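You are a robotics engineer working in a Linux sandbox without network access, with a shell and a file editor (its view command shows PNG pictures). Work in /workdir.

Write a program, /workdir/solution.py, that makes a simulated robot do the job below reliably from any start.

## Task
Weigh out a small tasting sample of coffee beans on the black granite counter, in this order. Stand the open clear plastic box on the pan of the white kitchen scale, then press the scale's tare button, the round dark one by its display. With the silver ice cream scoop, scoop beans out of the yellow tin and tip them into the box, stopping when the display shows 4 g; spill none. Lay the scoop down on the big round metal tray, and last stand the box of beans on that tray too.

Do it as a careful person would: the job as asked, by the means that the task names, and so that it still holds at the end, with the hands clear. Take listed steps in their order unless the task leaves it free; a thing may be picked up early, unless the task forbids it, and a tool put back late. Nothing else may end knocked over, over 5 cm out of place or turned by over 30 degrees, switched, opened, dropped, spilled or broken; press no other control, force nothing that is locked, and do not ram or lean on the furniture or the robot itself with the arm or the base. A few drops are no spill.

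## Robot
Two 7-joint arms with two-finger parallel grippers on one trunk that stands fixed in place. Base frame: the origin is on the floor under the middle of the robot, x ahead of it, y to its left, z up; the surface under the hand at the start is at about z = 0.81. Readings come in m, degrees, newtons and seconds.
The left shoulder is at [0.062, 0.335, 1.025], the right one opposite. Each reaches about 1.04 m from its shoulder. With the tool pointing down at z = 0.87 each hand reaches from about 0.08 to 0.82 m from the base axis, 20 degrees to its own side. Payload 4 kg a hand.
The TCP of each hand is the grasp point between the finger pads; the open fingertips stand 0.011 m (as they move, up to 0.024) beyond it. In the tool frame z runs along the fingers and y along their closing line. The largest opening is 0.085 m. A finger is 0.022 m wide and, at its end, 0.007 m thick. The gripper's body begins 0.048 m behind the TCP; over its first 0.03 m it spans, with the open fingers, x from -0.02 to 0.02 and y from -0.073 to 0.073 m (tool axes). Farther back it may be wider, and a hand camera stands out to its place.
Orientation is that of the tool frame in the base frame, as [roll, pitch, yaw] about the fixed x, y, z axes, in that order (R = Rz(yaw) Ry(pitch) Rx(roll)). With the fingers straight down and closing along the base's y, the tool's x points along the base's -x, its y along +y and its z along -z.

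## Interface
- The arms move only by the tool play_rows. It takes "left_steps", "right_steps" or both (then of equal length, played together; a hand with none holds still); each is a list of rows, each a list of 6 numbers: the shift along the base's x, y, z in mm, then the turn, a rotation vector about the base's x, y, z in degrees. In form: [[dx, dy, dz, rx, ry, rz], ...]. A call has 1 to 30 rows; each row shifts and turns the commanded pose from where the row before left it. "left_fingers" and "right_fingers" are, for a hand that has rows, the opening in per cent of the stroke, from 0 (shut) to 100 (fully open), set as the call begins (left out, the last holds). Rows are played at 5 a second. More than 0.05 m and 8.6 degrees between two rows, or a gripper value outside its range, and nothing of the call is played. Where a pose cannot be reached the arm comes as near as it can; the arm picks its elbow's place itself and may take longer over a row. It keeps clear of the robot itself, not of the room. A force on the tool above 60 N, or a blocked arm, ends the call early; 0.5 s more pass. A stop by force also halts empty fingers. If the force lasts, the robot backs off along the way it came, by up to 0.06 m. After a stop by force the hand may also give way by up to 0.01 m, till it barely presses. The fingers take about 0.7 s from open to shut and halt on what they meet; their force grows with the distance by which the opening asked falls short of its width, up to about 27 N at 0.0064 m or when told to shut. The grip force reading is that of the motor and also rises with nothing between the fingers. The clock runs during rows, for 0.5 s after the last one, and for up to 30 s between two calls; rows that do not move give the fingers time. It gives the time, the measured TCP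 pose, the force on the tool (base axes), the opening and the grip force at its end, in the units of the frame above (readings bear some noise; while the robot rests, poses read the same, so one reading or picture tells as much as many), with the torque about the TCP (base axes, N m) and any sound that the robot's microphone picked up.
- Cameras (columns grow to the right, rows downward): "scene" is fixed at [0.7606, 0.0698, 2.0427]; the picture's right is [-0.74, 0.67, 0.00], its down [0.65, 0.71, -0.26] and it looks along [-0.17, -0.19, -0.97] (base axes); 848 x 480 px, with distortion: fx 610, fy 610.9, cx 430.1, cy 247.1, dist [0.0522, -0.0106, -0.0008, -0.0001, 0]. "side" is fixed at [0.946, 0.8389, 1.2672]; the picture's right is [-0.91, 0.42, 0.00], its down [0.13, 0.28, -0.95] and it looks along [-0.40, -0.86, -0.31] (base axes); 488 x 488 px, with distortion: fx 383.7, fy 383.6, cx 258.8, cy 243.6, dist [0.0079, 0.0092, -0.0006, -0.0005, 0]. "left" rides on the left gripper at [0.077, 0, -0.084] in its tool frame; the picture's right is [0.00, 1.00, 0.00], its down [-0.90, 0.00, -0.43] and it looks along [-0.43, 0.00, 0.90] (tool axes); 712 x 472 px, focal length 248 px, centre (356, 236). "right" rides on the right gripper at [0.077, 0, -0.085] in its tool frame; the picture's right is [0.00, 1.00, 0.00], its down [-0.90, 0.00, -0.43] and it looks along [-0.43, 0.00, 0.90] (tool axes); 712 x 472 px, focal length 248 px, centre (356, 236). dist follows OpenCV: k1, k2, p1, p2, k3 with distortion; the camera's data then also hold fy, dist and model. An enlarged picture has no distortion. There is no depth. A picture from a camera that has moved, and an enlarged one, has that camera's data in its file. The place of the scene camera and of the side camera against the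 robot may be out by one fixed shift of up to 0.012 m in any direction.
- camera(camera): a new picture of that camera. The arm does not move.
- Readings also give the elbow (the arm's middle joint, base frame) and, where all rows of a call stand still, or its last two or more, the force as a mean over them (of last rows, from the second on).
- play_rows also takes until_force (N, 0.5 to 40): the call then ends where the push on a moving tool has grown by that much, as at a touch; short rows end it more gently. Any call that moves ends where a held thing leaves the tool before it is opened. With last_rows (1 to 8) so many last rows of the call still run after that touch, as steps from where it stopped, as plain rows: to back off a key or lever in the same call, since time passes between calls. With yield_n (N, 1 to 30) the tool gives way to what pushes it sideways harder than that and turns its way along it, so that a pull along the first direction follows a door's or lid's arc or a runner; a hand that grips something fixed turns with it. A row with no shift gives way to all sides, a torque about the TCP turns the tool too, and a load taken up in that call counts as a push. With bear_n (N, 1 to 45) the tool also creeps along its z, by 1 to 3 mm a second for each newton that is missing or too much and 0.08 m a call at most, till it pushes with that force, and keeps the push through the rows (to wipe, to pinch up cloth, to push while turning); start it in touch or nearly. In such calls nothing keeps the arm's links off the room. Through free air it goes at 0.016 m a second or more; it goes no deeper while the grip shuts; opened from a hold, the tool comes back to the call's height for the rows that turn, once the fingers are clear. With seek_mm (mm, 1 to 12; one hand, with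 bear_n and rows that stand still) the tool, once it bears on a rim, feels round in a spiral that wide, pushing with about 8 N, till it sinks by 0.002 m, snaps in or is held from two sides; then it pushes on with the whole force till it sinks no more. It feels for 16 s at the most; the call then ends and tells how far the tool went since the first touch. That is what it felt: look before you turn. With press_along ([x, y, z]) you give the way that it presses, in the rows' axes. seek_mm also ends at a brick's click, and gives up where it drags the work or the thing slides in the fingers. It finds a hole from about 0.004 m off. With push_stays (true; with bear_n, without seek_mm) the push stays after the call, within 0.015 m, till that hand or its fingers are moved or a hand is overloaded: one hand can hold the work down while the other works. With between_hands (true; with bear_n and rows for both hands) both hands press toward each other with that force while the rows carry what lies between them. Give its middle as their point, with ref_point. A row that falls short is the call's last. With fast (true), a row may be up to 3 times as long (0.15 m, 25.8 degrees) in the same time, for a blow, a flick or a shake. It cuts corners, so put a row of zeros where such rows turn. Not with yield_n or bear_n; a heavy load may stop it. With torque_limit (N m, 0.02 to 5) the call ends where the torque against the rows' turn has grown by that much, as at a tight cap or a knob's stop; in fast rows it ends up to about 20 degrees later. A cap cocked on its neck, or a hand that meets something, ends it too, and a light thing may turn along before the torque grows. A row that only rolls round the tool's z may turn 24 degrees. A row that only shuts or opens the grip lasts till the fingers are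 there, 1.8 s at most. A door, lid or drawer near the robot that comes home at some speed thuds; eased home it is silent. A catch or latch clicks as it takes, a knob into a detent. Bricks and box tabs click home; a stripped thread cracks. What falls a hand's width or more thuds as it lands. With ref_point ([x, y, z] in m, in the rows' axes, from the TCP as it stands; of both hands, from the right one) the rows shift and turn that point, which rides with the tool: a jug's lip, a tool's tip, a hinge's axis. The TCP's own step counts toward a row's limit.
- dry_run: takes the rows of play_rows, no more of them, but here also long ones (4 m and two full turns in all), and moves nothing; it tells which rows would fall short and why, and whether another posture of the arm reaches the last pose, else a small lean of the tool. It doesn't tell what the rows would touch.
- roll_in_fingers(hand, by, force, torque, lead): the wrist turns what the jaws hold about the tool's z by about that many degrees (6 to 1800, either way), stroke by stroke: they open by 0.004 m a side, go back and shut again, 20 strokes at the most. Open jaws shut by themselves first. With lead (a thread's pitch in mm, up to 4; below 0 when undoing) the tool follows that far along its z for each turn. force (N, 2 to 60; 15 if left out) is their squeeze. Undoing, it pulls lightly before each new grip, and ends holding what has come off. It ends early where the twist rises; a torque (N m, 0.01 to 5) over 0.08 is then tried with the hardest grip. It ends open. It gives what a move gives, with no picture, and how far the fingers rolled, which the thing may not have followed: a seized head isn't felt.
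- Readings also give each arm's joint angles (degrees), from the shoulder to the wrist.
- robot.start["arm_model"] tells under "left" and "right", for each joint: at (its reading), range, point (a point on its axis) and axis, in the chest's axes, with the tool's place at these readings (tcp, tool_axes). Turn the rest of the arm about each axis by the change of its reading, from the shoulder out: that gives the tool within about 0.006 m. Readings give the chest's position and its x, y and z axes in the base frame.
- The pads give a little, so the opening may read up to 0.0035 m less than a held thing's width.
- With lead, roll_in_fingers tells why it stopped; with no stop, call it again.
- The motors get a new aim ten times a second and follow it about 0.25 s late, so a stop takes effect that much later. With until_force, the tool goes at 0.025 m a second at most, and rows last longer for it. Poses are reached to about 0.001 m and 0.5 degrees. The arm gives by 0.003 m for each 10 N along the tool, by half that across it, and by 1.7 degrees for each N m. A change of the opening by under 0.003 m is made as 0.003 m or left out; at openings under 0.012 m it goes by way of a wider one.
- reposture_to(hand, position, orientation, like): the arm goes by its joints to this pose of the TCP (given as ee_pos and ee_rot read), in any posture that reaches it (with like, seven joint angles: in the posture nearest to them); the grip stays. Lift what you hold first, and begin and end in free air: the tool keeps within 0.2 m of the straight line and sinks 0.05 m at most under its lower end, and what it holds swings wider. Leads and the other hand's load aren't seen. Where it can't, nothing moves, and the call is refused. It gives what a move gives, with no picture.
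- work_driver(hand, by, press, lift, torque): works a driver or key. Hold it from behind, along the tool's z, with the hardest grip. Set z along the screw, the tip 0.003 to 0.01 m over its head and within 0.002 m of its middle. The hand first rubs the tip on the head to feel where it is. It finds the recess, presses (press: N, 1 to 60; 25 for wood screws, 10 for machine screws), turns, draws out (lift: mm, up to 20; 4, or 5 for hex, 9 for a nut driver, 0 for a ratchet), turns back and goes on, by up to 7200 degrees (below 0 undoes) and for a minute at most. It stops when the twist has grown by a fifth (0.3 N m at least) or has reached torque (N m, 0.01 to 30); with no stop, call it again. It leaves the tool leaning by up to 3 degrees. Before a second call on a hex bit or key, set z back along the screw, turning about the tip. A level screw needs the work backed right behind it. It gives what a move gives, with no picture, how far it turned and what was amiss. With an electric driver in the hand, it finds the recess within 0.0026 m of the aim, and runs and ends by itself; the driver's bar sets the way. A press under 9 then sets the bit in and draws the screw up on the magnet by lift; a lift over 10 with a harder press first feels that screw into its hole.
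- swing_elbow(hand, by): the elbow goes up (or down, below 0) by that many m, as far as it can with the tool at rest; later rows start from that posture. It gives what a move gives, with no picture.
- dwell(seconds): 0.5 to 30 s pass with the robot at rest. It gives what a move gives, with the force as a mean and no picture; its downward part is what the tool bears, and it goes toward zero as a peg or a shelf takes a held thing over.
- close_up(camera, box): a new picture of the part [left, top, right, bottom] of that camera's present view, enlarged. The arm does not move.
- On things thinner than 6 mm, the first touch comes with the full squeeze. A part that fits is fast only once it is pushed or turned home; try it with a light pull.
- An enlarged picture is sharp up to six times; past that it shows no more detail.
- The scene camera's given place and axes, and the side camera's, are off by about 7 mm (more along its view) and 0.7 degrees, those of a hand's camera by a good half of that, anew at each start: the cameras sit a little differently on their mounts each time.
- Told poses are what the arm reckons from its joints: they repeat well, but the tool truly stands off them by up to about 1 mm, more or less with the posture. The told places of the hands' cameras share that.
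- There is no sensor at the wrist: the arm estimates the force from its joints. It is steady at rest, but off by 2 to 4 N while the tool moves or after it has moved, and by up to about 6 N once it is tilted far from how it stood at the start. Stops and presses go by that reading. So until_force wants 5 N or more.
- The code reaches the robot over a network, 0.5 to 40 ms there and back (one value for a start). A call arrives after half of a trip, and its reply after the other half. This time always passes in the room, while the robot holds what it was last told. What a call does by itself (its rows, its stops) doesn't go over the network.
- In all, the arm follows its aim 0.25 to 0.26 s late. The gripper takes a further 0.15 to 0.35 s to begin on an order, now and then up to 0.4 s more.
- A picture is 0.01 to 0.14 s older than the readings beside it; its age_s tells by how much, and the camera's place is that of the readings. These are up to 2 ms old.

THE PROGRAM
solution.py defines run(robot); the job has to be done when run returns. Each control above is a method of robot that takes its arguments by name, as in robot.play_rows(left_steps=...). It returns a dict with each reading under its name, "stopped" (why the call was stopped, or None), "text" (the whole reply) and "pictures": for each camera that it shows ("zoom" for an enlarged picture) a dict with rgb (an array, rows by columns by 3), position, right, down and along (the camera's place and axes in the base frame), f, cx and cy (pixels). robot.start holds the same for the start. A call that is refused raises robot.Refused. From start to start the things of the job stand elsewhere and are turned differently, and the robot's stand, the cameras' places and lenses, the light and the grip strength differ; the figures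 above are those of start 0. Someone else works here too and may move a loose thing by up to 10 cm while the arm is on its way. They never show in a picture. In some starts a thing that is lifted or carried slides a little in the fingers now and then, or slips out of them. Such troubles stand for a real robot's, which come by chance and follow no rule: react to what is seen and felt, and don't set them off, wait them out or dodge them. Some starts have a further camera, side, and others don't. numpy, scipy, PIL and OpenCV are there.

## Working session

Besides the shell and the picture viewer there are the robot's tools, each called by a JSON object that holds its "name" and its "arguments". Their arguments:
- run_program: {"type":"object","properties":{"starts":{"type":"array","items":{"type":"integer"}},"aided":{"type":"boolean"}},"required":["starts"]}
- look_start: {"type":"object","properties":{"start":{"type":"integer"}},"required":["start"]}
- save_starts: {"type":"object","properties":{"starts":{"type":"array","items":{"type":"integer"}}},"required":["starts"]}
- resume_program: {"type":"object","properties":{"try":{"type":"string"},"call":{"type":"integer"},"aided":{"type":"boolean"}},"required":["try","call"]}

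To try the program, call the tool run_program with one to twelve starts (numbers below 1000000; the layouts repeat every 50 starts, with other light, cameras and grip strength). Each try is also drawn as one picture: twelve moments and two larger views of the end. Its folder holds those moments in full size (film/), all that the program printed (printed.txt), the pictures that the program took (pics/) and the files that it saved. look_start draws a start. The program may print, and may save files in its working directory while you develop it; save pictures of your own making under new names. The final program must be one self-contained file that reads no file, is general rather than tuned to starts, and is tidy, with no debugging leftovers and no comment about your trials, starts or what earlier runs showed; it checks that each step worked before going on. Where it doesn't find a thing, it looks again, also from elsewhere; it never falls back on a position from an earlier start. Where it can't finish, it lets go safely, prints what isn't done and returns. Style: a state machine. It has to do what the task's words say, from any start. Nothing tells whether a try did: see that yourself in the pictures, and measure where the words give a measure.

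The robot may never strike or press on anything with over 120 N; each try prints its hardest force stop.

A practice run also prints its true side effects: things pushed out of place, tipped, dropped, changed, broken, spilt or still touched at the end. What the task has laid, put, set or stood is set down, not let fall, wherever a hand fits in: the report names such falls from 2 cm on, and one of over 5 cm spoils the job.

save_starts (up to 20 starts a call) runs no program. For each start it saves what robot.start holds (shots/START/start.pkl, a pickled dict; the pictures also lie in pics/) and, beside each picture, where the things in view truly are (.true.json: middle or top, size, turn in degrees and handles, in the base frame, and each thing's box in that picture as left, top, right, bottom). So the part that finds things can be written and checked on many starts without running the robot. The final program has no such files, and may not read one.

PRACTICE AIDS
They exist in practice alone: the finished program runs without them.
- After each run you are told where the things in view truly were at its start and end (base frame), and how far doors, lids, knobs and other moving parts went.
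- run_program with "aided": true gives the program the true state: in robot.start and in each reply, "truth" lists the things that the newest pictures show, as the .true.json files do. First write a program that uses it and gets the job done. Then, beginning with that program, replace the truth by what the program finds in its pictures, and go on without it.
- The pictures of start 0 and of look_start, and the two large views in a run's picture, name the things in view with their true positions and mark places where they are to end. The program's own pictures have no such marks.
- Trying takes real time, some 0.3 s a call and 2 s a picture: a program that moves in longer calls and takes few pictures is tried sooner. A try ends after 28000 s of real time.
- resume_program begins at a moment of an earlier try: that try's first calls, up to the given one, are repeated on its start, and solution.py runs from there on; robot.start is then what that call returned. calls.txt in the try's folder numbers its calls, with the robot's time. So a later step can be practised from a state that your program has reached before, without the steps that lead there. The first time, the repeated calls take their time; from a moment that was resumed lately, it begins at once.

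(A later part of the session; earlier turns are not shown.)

View /tmp/m1.png

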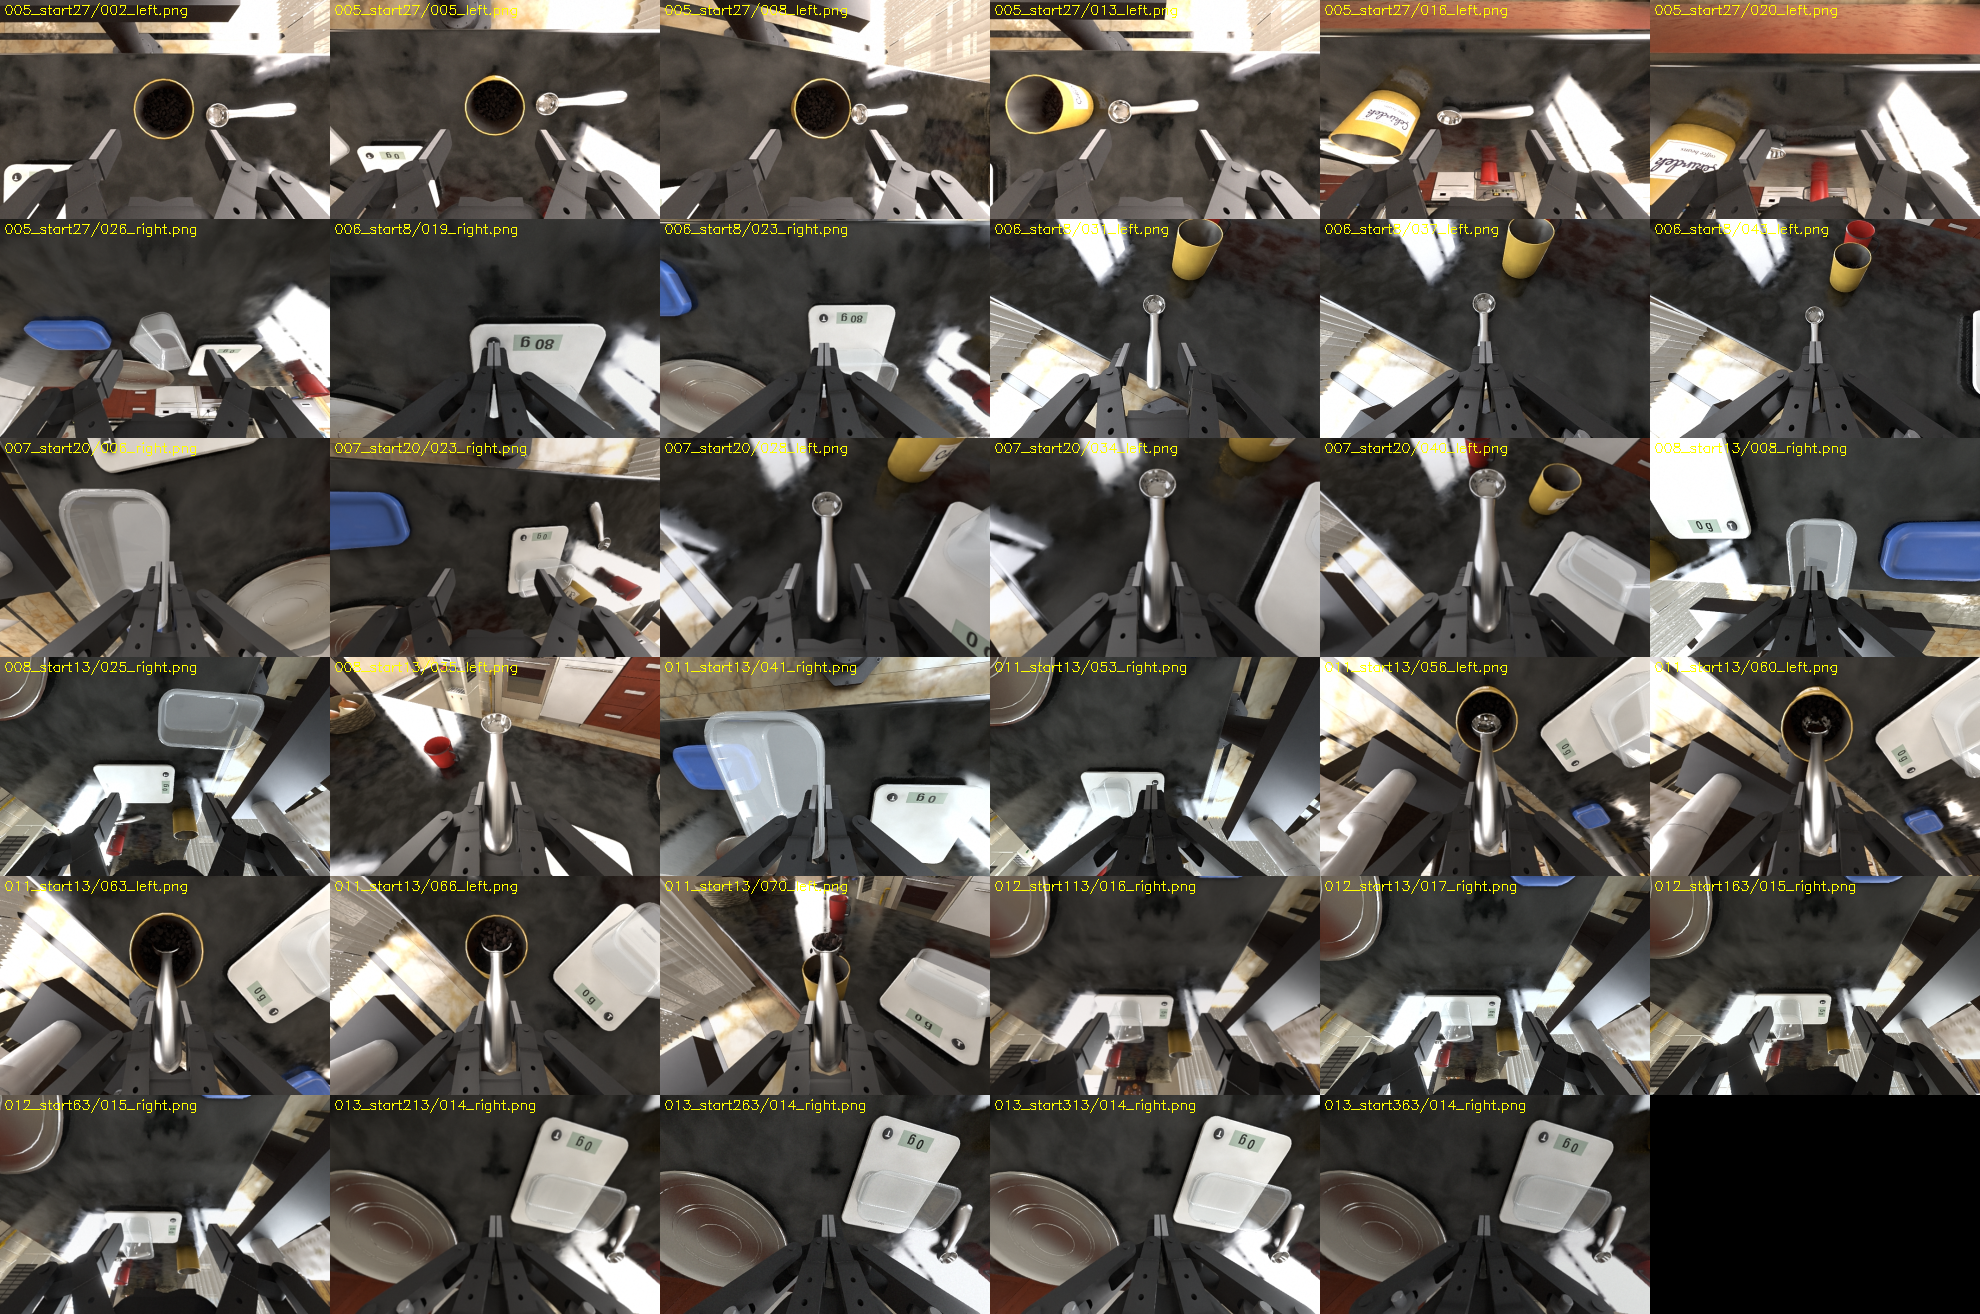

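```bash
cd /workdir; ls; ls dev dev/src; cat dev/src/10_head.py; cat dev/src/40_arm.py
```

```text
dev
pics
runs
shots
solution.py
start0
dev:
__pycache__
base.py
exp.py
kin.py
mont.py
pic.py
src
steps.py
summ.py
zooms.py

dev/src:
10_head.py
40_arm.py
"""Weigh out 4 g of coffee beans.

A state machine (class Job) stands the box on the scale, tares it, scoops beans from the tin into
the box until the display shows 4 g, and puts the scoop and then the box on the tray.

Lengths are in metres and angles in degrees.  Poses are 4 x 4 matrices in the base frame.  A thing's
frame lies under its middle, on the surface that it stands on.
"""
from dataclasses import dataclass, replace
from itertools import product

import cv2
import numpy as np
from scipy.optimize import least_squares
from scipy.spatial.transform import Rotation

COUNTER = 0.81
TARGET_GRAMS = 4


class Trouble(Exception):
    """A step did not work; it may be tried again."""


class Dropped(Trouble):
    """The held thing left the fingers."""


# ---------------------------------------------------------------------------------------- geometry

def shift(x=0.0, y=0.0, z=0.0):
    pose = np.eye(4)
    pose[:3, 3] = x, y, z
    return pose


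def turn(axis, degrees):
    i, j = {'x': (1, 2), 'y': (2, 0), 'z': (0, 1)}[axis]
    pose = np.eye(4)
    pose[i, i] = pose[j, j] = np.cos(np.radians(degrees))
    pose[j, i] = np.sin(np.radians(degrees))
    pose[i, j] = -pose[j, i]
    return pose


def standing(x, y, yaw=0.0, z=COUNTER):
    return shift(x, y, z) @ turn('z', yaw)


def raised(pose, by):
    return shift(z=by) @ pose


def at_height(pose, z):
    return raised(pose, z - pose[2, 3])


def yaw_of(pose):
    return np.degrees(np.arctan2(pose[1, 0], pose[0, 0]))


def wrapped(degrees, period=360):
    return (degrees + period / 2) % period - period / 2


def apply(pose, points):
    return np.asarray(points) @ np.swapaxes(pose[..., :3, :3], -1, -2) + pose[..., None, :3, 3]


def rotation_vector(matrices):
    return Rotation.from_matrix(matrices[..., :3, :3]).as_rotvec(degrees=True)


def gap(a, b):
    """Distance and angle between two poses."""
    return np.linalg.norm(a[:3, 3] - b[:3, 3]), np.linalg.norm(rotation_vector(a @ np.linalg.inv(b)))


class Stretch:
    """Straight ways between pairs of poses; the part of the turn that is a yaw may go the long way round."""

    def __init__(self, start, end, long_way=False):
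        self.start = start
        self.move = end[:, :3, 3] - start[:, :3, 3]
        whole = Rotation.from_matrix(end[:, :3, :3] @ np.swapaxes(start[:, :3, :3], 1, 2))
        quaternion = whole.as_quat()
        self.yaw = wrapped(np.degrees(2 * np.arctan2(quaternion[:, 2], quaternion[:, 3])))
        self.lean = (self.about_z(-self.yaw) * whole).as_rotvec(degrees=True)
        if long_way:
            self.yaw = self.yaw - np.copysign(360, self.yaw)

    @staticmethod
    def about_z(degrees):
        return Rotation.from_rotvec(np.outer(degrees, [0, 0, 1]), degrees=True)

    def rows_needed(self, step, angle):
        turning = np.hypot(self.yaw, np.linalg.norm(self.lean, axis=1)).max() * 1.15
        return int(np.ceil(max(np.linalg.norm(self.move, axis=1).max() / step, turning / angle, 1e-6)))

    def at(self, part):
        poses = self.start.copy()
        rotation = self.about_z(self.yaw * part) * Rotation.from_rotvec(self.lean * part, degrees=True)
        poses[:, :3, :3] = rotation.as_matrix() @ poses[:, :3, :3]
        poses[:, :3, 3] += self.move * part
        return poses


@dataclass(frozen=True)
class Block:
    """An upright block with rounded corners: the room that a thing takes."""
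    length: float
    width: float
    corner: float
    height: float
    pose: np.ndarray = None

    def at(self, pose):
        return replace(self, pose=pose)

    def side_distance(self, points):
        local = np.abs((points[..., :2] - self.pose[:2, 3]) @ self.pose[:2, :2])
        beyond = local - [self.length / 2 - self.corner, self.width / 2 - self.corner]
        return np.linalg.norm(np.maximum(beyond, 0), axis=-1) + np.minimum(beyond.max(-1), 0) - self.corner

    def distance(self, points):
        side, above = self.side_distance(points), points[..., 2] - self.pose[2, 3] - self.height
        return np.hypot(np.maximum(side, 0), np.maximum(above, 0)) + np.minimum(np.maximum(side, above), 0)

    def outline(self, spacing):
        """Points round the top edge and their outward normals, in the block's frame."""
        angles = np.radians((np.arange(4)[:, None] * 90 + np.linspace(0, 90, 25)).ravel())
        normals = np.c_[np.cos(angles), np.sin(angles)]
        quadrant = np.repeat([[1, 1], [-1, 1], [-1, -1], [1, -1]], 25, axis=0)
        points = quadrant * [self.length / 2 - self.corner, self.width / 2 - self.corner] + self.corner * normals
        closed = np.c_[points, normals][np.r_[:100, 0]]
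        along = np.r_[0, np.cumsum(np.linalg.norm(np.diff(closed[:, :2], axis=0), axis=1))]
        even = np.linspace(0, along[-1], 4 * round(along[-1] / spacing / 4), endpoint=False)
        return tuple(np.split(np.column_stack([np.interp(even, along, column) for column in closed.T]), 2, axis=1))


# -------------------------------------------------------------------------------------------- arms

# Longest row (m, degrees) of each pace.
QUICK, STEADY, SLOW = (0.09, 18), (0.04, 8), (0.012, 5)

# Balls (x, y, z, radius) that cover the gripper, its camera and the wrist, in the tool frame.
TOOL_BALLS = np.array([
    [0, 0.025, -0.002, 0.013], [0, -0.025, -0.002, 0.013], [0, 0.04, -0.055, 0.028], [0, -0.04, -0.055, 0.028],
    [0, 0, -0.1, 0.042], [0, 0, -0.15, 0.046], [0, 0, -0.2, 0.049], [0, 0, -0.255, 0.052], [0, 0, -0.31, 0.055],
    [0.077, 0, -0.1, 0.03], [0.055, 0, -0.165, 0.042]])
TRUNK = Block(0.2, 0.42, 0.05, 1.7, shift())
UPRIGHT_POSTURE = [0, 20, -20, 80, 0, 85, 100]
ENOUGH_SLACK = 0.3


class Arm:
    """One arm: its model, a forecast of how it will follow rows, and its moves."""

    def __init__(self, body, name):
        self.body, self.name = body, name
        self.side = 1 if name == 'left' else -1
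        model = body.readings['arm_model'][name]
        chest = np.eye(4)
        chest[:3, :3], chest[:3, 3] = np.transpose(body.readings['chest axes']), body.readings['chest position']
        self.rest = np.radians(model['at'])
        self.lowest, self.highest = np.radians(model['range']).T
        self.points = apply(chest, model['point'])
        self.axes = np.array(model['axis']) @ chest[:3, :3].T
        self.axes /= np.linalg.norm(self.axes, axis=1, keepdims=True)
        self.crosses = np.cross(np.eye(3), self.axes[:, None])
        tool = shift(*model['tcp'])
        tool[:3, :3] = Rotation.from_matrix(np.transpose(model['tool_axes'])).as_matrix()
        self.tool = chest @ tool
        self.shoulder = self.points[1]
        self.home = standing(0.24, self.side * 0.5, -self.side * 80, COUNTER + 0.3) @ DOWN
        self.holding = None
        self.grip = None

    @property
    def pose(self):
        pose = shift(*self.body.readings[self.name + '_ee_pos'])
        pose[:3, :3] = Rotation.from_euler('xyz', self.body.readings[self.name + '_ee_rot'], degrees=True).as_matrix()
        return pose

    @property
    def joints(self):
        return np.radians([self.body.readings[self.name + '_joint angles']])

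    @property
    def width(self):
        return self.body.readings[self.name + '_width']

    def forward(self, joints):
        """Tool poses, and each joint's point and axis, for rows of joint angles."""
        moved = np.tile(np.eye(4), (len(joints), 1, 1))
        points, axes = [], []
        for angle, point, axis, cross in zip((joints - self.rest).T[..., None, None], self.points, self.axes, self.crosses):
            points.append(moved[:, :3, :3] @ point + moved[:, :3, 3])
            axes.append(moved[:, :3, :3] @ axis)
            moved[:, :3, :3] = moved[:, :3, :3] @ (np.eye(3) + np.sin(angle) * cross + (1 - np.cos(angle)) * (cross @ cross))
            moved[:, :3, 3] = points[-1] - moved[:, :3, :3] @ point
        return moved @ self.tool, np.stack(points, 1), np.stack(axes, 1)

    def follow(self, joints, aims):
        """The least change of the joints toward the aims, as the robot's controller makes it."""
        tool, points, axes = self.forward(joints)
        error = np.c_[aims[:, :3, 3] - tool[:, :3, 3],
                      0.3 * np.radians(rotation_vector(aims[:, :3, :3] @ np.swapaxes(tool[:, :3, :3], 1, 2)))]
        effect = np.concatenate([np.cross(axes, tool[:, None, :3, 3] - points), 0.3 * axes], 2)
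        change = (effect @ np.linalg.solve(np.swapaxes(effect, 1, 2) @ effect + 4e-4 * np.eye(6), error[..., None]))[..., 0]
        change *= np.minimum(1, 0.5 / (np.abs(change).max(1, keepdims=True) + 1e-9))
        return np.clip(joints + change, self.lowest, self.highest)

    def balls(self, joints):
        """Centres and radii of balls that cover the arm from the upper arm on, and the tool poses."""
        tool, points, _ = self.forward(joints)
        elbow, wrist = points[:, 3], tool[:, :3, 3] - 0.31 * tool[:, :3, 2]
        links = [(self.shoulder + 2 * elbow) / 3, elbow] + [elbow + part * (wrist - elbow) for part in (0.25, 0.5, 0.75)]
        centres = np.concatenate([apply(tool, TOOL_BALLS[:, :3]), np.stack(links, 1)], 1)
        return centres, np.r_[TOOL_BALLS[:, 3], [0.055] * 5], tool

    def slack(self, joints, aims, blocks, other):
        """Room to spare, at most 2, in tens of degrees for the joints and centimetres for the links."""
        centres, radii, tool = self.balls(joints)
        miss = np.linalg.norm(tool[:, :3] - aims[:, :3], axis=1) @ [0.2, 0.2, 0.2, 1]
        room = (centres[..., 2] - COUNTER - radii).min(1)
        for block in blocks:
            room = np.minimum(room, (block.distance(centres) - radii).min(1))
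        room = np.minimum(room, (TRUNK.distance(centres[:, :-5]) - radii[:-5]).min(1))
        if other is not None:
            apart = np.linalg.norm(centres[:, :, None] - other[0][0], axis=-1) - radii[:, None] - other[1]
            room = np.minimum(room, apart.min((1, 2)) - 0.015)
        limits = np.degrees(np.minimum(joints - self.lowest, self.highest - joints)).min(1)
        return np.minimum.reduce([np.full(len(joints), 2.0), limits / 10, room / 0.01, (0.012 - miss) / 0.004])

    def forecast(self, routes, blocks=(), joints=None, alone=False):
        """Follows routes of key poses in thought.

        Gives each route's least slack, the joints at its end, and which of its stretches yaw the long way round.
        """
        routes = np.asarray(routes)
        count = len(routes)
        joints = np.broadcast_to(self.joints if joints is None else joints, (count, 7)).copy()
        partner = self.body.other(self)
        other = None if alone else partner.balls(partner.joints)
        least, last, long_ways = np.full(count, 2.0), self.forward(joints)[0], []
        for key in np.swapaxes(routes, 0, 1):
            ends, slack = self.run_through(Stretch(last, key), joints, blocks, other)
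            long_way = np.zeros(count, bool)
            doubtful = np.flatnonzero((slack < 1) & (least > -1) & (np.abs(Stretch(last, key).yaw) > 30))
            if len(doubtful):
                stretch = Stretch(last[doubtful], key[doubtful], True)
                other_ends, other_slack = self.run_through(stretch, joints[doubtful], blocks, other)
                better = other_slack > slack[doubtful] + 0.3
                chosen = doubtful[better]
                ends[chosen], slack[chosen], long_way[chosen] = other_ends[better], other_slack[better], True
            joints, least, last = ends, np.minimum(least, slack), key
            long_ways.append(long_way)
        return least, joints, np.transpose(long_ways)

    def run_through(self, stretch, joints, blocks, other):
        least = np.full(len(joints), 2.0)
        steps = stretch.rows_needed(0.05, 14)
        allowed = np.minimum(0, self.slack(joints, stretch.start, blocks, other) - 1)
        for step in range(1, steps + 1):
            aims = stretch.at(step / steps)
            joints = self.follow(self.follow(joints, aims), aims)
            least = np.minimum(least, self.slack(joints, aims, blocks, other) - allowed * (1 - step / steps))
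        return joints, least

    def play(self, rows, fingers=None, **options):
        """Plays rows; tells why the robot stopped, if it did."""
        if fingers is not None:
            options[self.name + '_fingers'] = fingers
        for first in range(0, len(rows), 30):
            steps = {self.name + '_steps': np.asarray(rows[first:first + 30], float).tolist()}
            stopped = self.body.call('play_rows', **steps, **options)['stopped']
            if stopped:
                return stopped
        return None

    def rows_to(self, keys, pace, eased=False):
        poses = [self.pose]
        for key, long_way in zip(keys, self.forecast([keys], alone=True)[2][0]):
            stretch = Stretch(poses[-1][None], key[None], long_way)
            count = stretch.rows_needed(*pace)
            if eased:
                parts = (1 - np.cos(np.linspace(0, np.pi, int(count * 1.6) + 3)[1:])) / 2
            else:
                parts = np.arange(1, count + 1) / count
            poses += [stretch.at(part)[0] for part in parts]
        poses = np.array(poses)
        return np.c_[1000 * np.diff(poses[:, :3, 3], axis=0), rotation_vector(poses[1:] @ np.linalg.inv(poses[:-1]))]

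    def go(self, keys, pace=STEADY, fingers=None, eased=False):
        """Moves through the key poses and checks that the tool arrives with what it holds."""
        for _ in range(3):
            stopped = self.play(self.rows_to(keys, pace, eased), fingers, fast=pace is QUICK)
            self.check_hold()
            distance, angle = gap(self.pose, keys[-1])
            if distance < 0.005 and angle < 2.5:
                return
            if stopped or distance > 0.03 or angle > 12:
                break
            keys = keys[-1:]
        raise Trouble(f'the {self.name} hand ended {distance:.3f} m and {angle:.0f} degrees from its aim ({stopped})')

    def feel_toward(self, pose, force):
        """Moves slowly until the pose or a touch; tells how far short the tool stopped."""
        self.play(self.rows_to([pose], (0.005, 4)), until_force=force)
        return gap(self.pose, pose)[0]

    def set_fingers(self, opening):
        self.play([[0] * 6], opening)

    def check_hold(self):
        if self.holding and self.width < self.holding.widths[0]:
            thing, self.holding = self.holding, None
            raise Dropped(f'the {thing.name} slipped out of the {self.name} hand')

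    def settle_at_home(self):
        """Takes the resting pose with the elbow upright, from which every later route is in range."""
        orientation = Rotation.from_matrix(self.home[:3, :3]).as_euler('xyz', degrees=True)
        self.body.call('reposture_to', hand=self.name, position=self.home[:3, 3].tolist(),
                       orientation=orientation.tolist(), like=UPRIGHT_POSTURE)


class Body:
    """The robot's readings, arms and cameras."""

    def __init__(self, robot):
        self.robot = robot
        self.readings = dict(robot.start)
        self.arms = [Arm(self, 'left'), Arm(self, 'right')]
        self.mount_errors = {}

    def other(self, arm):
        return self.arms[arm is self.arms[0]]

    def call(self, control, **arguments):
        try:
            reply = getattr(self.robot, control)(**arguments)
        except self.robot.Refused as refusal:
            raise Trouble(f'{control} was refused: {refusal}') from refusal
        self.readings.update(reply)
        return reply
```

```bash
cd /workdir; cat dev/pic.py dev/mont.py dev/steps.py dev/exp.py; ls runs | head -80; ls shots/0 shots/0/pics
```

```text
import json,cv2,numpy as np
def load(path):
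    path=path[:-4] if path.endswith('.png') else path
    d=json.load(open(path+'.json'))
    for k in ('position','right','down','along','dist'):
        if k in d: d[k]=np.array(d[k],float)
    d['rgb']=cv2.imread(path+'.png')[:,:,::-1].copy()
    return d
def proj(pic,P):
    d=np.asarray(P,float)-pic['position']; z=d@pic['along']
    x=(d@pic['right'])/z; y=(d@pic['down'])/z
    if 'dist' in pic:
        k1,k2,p1,p2,k3=pic['dist']; r2=x*x+y*y; g=1+k1*r2+k2*r2**2+k3*r2**3
        x,y=x*g+2*p1*x*y+p2*(r2+2*x*x), y*g+p1*(r2+2*y*y)+2*p2*x*y
    return np.stack([pic['cx']+pic['f']*x,pic['cy']+pic.get('fy',pic['f'])*y],-1)
def ortho(pic,c,z,half,res,yaw=0):
    hx,hy=half if np.ndim(half) else (half,half)
    u,v=np.meshgrid(np.arange(-hx,hx,res),np.arange(hy,-hy,-res))
    ca,sa=np.cos(np.radians(yaw)),np.sin(np.radians(yaw))
    P=np.stack([c[0]+ca*u-sa*v,c[1]+sa*u+ca*v,np.full_like(u,z)],-1)
    m=proj(pic,P).astype(np.float32)
    return cv2.remap(pic['rgb'],m[...,0],m[...,1],cv2.INTER_LINEAR)
def ray(pic,uv):
    d=pic['along']+pic['right']*(uv[0]-pic['cx'])/pic['f']+pic['down']*(uv[1]-pic['cy'])/pic['f']
    return d/np.linalg.norm(d)
def onplane(pic,uv,z):
    d=ray(pic,uv); return pic['position']+d*(z-pic['position'][2])/d[2]
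import sys,cv2,numpy as np
def mont(files,cols,w,out,labels=None):
    ims=[]
    for i,f in enumerate(files):
        im=cv2.imread(f) if isinstance(f,str) else f
        h=int(round(im.shape[0]*w/im.shape[1]))
        im=cv2.resize(im,(w,h),interpolation=cv2.INTER_AREA if w<im.shape[1] else cv2.INTER_CUBIC)
        lab=labels[i] if labels else (f[-28:] if isinstance(f,str) else str(i))
        cv2.putText(im,lab,(4,14),cv2.FONT_HERSHEY_SIMPLEX,0.45,(0,255,255),1)
        ims.append(im)
    H=max(i.shape[0] for i in ims)
    ims=[cv2.copyMakeBorder(i,0,H-i.shape[0],0,0,cv2.BORDER_CONSTANT) for i in ims]
    while len(ims)%cols: ims.append(np.zeros_like(ims[0]))
    cv2.imwrite(out,np.vstack([np.hstack(ims[i:i+cols]) for i in range(0,len(ims),cols)]))
if __name__=='__main__':
    mont(sys.argv[4:],int(sys.argv[2]),int(sys.argv[3]),sys.argv[1])
import sys,glob,cv2,numpy as np
sys.path.insert(0,'/workdir/dev')
from mont import mont
d=sys.argv[1]; a,b=int(sys.argv[2]),int(sys.argv[3])
tags=[l.strip() for l in open(d+'/printed.txt') if l.startswith(('READ','BOWL'))]
fs=sorted(glob.glob(d+'/pics/*zoom.png'))
ims=[];labs=[]
for f,t in list(zip(fs[-len(tags):],tags))[a:b]:
    im=(255*(cv2.imread(f)/255.)**0.7).astype(np.uint8)
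    if t.startswith('READ'): im=im[140:440,150:600]
    ims.append(im); labs.append(t[5:])
mont(ims,5,390,sys.argv[4],labs)
import sys; sys.path.insert(0,'/workdir/dev')
from base import *
from kin import *
np.set_printoptions(suppress=True,precision=4,linewidth=150)
Z=0.81
def rz(d): return Rv([0,0,d])
def ry(d): return Rv([0,d,0])
def rx(d): return Rv([d,0,0])
def dense(poses,step=0.04,ang=10):
    out=[poses[0]]
    for (p0,R0),(p1,R1) in zip(poses[:-1],poses[1:]):
        w=Rot.from_matrix(R1@R0.T).as_rotvec(degrees=True); d=np.array(p1)-p0
        n=max(1,int(np.ceil(max(np.linalg.norm(d)/step,np.linalg.norm(w)/ang))))
        out+=[(p0+d*t,Rv(w*t)@R0) for t in np.arange(1,n+1)/n]
    return out
class X(B):
    def __init__(s,robot):
        B.__init__(s,robot)
        st=robot.start if 'arm_model' in robot.start else dict(robot.start,arm_model=pickle.load(open('/workdir/shots/0/start.pkl','rb'))['arm_model'])
        s.k={h:Kin(st,h) for h in ('left','right')}
    def best(s,h,poses):
        k=s.k[h]; rng=np.random.default_rng(0); q=rng.uniform(k.lo,k.hi,(200,7))*0.8
        D=dense(poses)
        for i in range(40): q,e=k.step(q,D[0][0],D[0][1])
        q0=q.copy(); sc=np.where(e<0.002,1e3,-1e3)
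        for p,R in D:
            for i in range(4): q,e=k.step(q,p,R)
            m=np.degrees(np.minimum(q-k.lo,k.hi-q)).min(1); el=k.fk(q)[2][:,3,2]
            sc=np.minimum(sc,np.minimum(m,(el-1.1)*200)-1e4*np.maximum(0,e-0.002))
        cur=np.radians(s.s[h+'_joint angles'])
        i=np.argmax(np.minimum(sc,25)-2*np.abs(q0-cur).max(1))
        return sc[i],np.degrees(q0[i])
    def goto(s,h,poses):
        sc,q=s.best(h,poses); p,R=poses[0]
        r=s.upd(s.r.reposture_to(hand=h,position=[float(x) for x in p],orientation=[float(x) for x in Rot.from_matrix(R).as_euler('xyz',degrees=True)],like=[float(x) for x in q]))
        print('goto',h,round(sc,1),q.round(),r[h+'_joint angles'],r['t'],r['stopped'],np.array(r[h+'_ee_pos'])-p)
    def path(s,h,poses,step=0.04,ang=8,f=None,**k):
        D=dense([s.pose(h)]+list(poses),step,ang)
        rows=[np.r_[(b[0]-a[0])*1000,Rot.from_matrix(b[1]@a[1].T).as_rotvec(degrees=True)] for a,b in zip(D[:-1],D[1:])]
        t=time.time(); r=s.play(h,rows,f,**k); p1,R1=s.pose(h); p,R=poses[-1]
        print('path',h,np.round(p,3),'err',np.round((p1-p)*1000,1),round(np.degrees(Rot.from_matrix(R1@R.T).magnitude()),1),'F',r[h+'_force'],'M',r[h+'_moment'],'w',r[h+'_width'],'t',r['t'],'real',round(time.time()-t,1))
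        return r
    def fingers(s,h,f):
        r=s.play(h,[[0]*6]*5,f); print('fingers',h,r[h+'_width'],r[h+'_gripper_force']); return r
    def tell(s,*names):
        for n in names: print('  truth',{k:v for k,v in s.truth[n].items() if k not in('box',)})
def up(pose,d): return (pose[0]+[0,0,d],pose[1])
def scoop_points():
    t=np.linspace(0,2*np.pi,24,endpoint=False); P=[]
    for r,w in ((0.012,0),(0.018,0.004),(0.0218,0.010),(0.0235,0.016),(0.0243,0.021)):
        P.append(np.c_[0.072+r*np.cos(t),r*np.sin(t),w+0*t])
    U=np.arange(-0.095,0.05,0.003)
    for u,r,w in zip(U,np.interp(U,[-0.095,-0.085,-0.03,0,0.02,0.05],[0.006,0.0125,0.013,0.0095,0.008,0.0095]),np.interp(U,[-0.09,-0.03,0.05],[0.012,0.015,0.015])):
        P.append(np.c_[u+0*t,r*np.cos(t),w+r*np.sin(t)])
    return np.vstack(P)
SP=scoop_points(); LIP=np.array([0.0963,0,0.021]); BOWL=np.array([0.072,0,0.021])
def tin_clear(x,z,th):
    P=(SP-LIP)@ry(th).T+[x,0,z]; r=np.hypot(P[:,0],P[:,1])
    return np.where(P[:,2]>0.085,np.hypot(np.maximum(0,0.0435-r)+np.maximum(0,r-0.046),P[:,2]-0.085),0.0435-r).min(),P[:,2].min()
def least_pitch(x,z,c):
    for th in np.arange(95,-15,-1.):
        if th<70 and tin_clear(x,z,th-1)[0]<c: return th
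    return -15
AL=60
RG=tool([np.sin(np.radians(AL)),0,-np.cos(np.radians(AL))],[0,0,1]); PG=np.array([-0.055,0,0.020])
def lip_pose(c,head,x,z,th,roll=0,ref=LIP):
    Rs=rz(head)@ry(th)@rx(roll); L=np.array([c[0],c[1],Z])+rz(head)@[x,0,z]
    return (L+Rs@(PG-ref),Rs@RG)
def dig_path(c,head,depth=0.015,entry=72,x1=0.036,c0=0.004):
    W=[(0.008,0.11,entry),(0.008,0.045,entry),(0.008,depth,entry)]
    for x in (0.018,0.028,x1): W.append((x,depth,least_pitch(x,depth,c0)+(3 if x<0.02 else 0)))
    for z in np.arange(depth+0.01,0.115,0.01): W.append((x1,z,least_pitch(x1,z,c0)))
    W.append((x1,0.135,-3))
    return [lip_pose(c,head,*w) for w in W]
def sim(b,h,poses,q=None):
    k=b.k[h]; q=np.radians([b.s[h+'_joint angles']]) if q is None else q
    p,R,_,_=k.fk(q); sc=1e3
    for p,R in dense([(p[0],R[0])]+list(poses),0.03,8)[1:]:
        for i in range(3): q,e=k.step(q,p,R)
        sc=min(sc,np.degrees(np.minimum(q-k.lo,k.hi-q)).min()-1e3*max(0,e[0]-0.003))
    return round(float(sc),1),np.degrees(q[0]).round()
def pour_pose(c,head,s,sgn,h=0.095):
    ph=125*s; th=45*min(1,s*1.3)
    return lip_pose(c,head,0,h-0.012*min(1,2*s),th,sgn*ph,BOWL)
def tilt_of(s): return np.degrees(np.arccos(np.cos(np.radians(125*s))*np.cos(np.radians(45*min(1,s*1.3)))))
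def dig2(c,head,depth,x1,entry=70,c0=0.004,top=0.05):
    W=[(0.008,0.11,entry),(0.008,0.045,entry),(0.008,depth,entry)]
    for x in np.linspace(0.008,x1,4)[1:]: W.append((x,depth,least_pitch(x,depth,c0)+(3 if x<0.02 else 0)))
    for z in np.arange(depth+0.01,top,0.01): W.append((x1,z,least_pitch(x1,z,c0)))
    return [lip_pose(c,head,*w) for w in W]
003_start19
004_start0
005_start27
006_start8
007_start20
008_start13
009_start13
010_start0
010_start1
010_start2
010_start3
010_start4
010_start5
011_start13
012_start113
012_start13
012_start163
012_start63
013_start213
013_start263
013_start313
013_start363
shots/0:
pics
start.pkl

shots/0/pics:
000_left.json
000_left.png
000_left.true.json
000_right.json
000_right.png
000_right.true.json
000_scene.json
000_scene.png
000_scene.true.json
000_side.json
000_side.png
000_side.true.json
```

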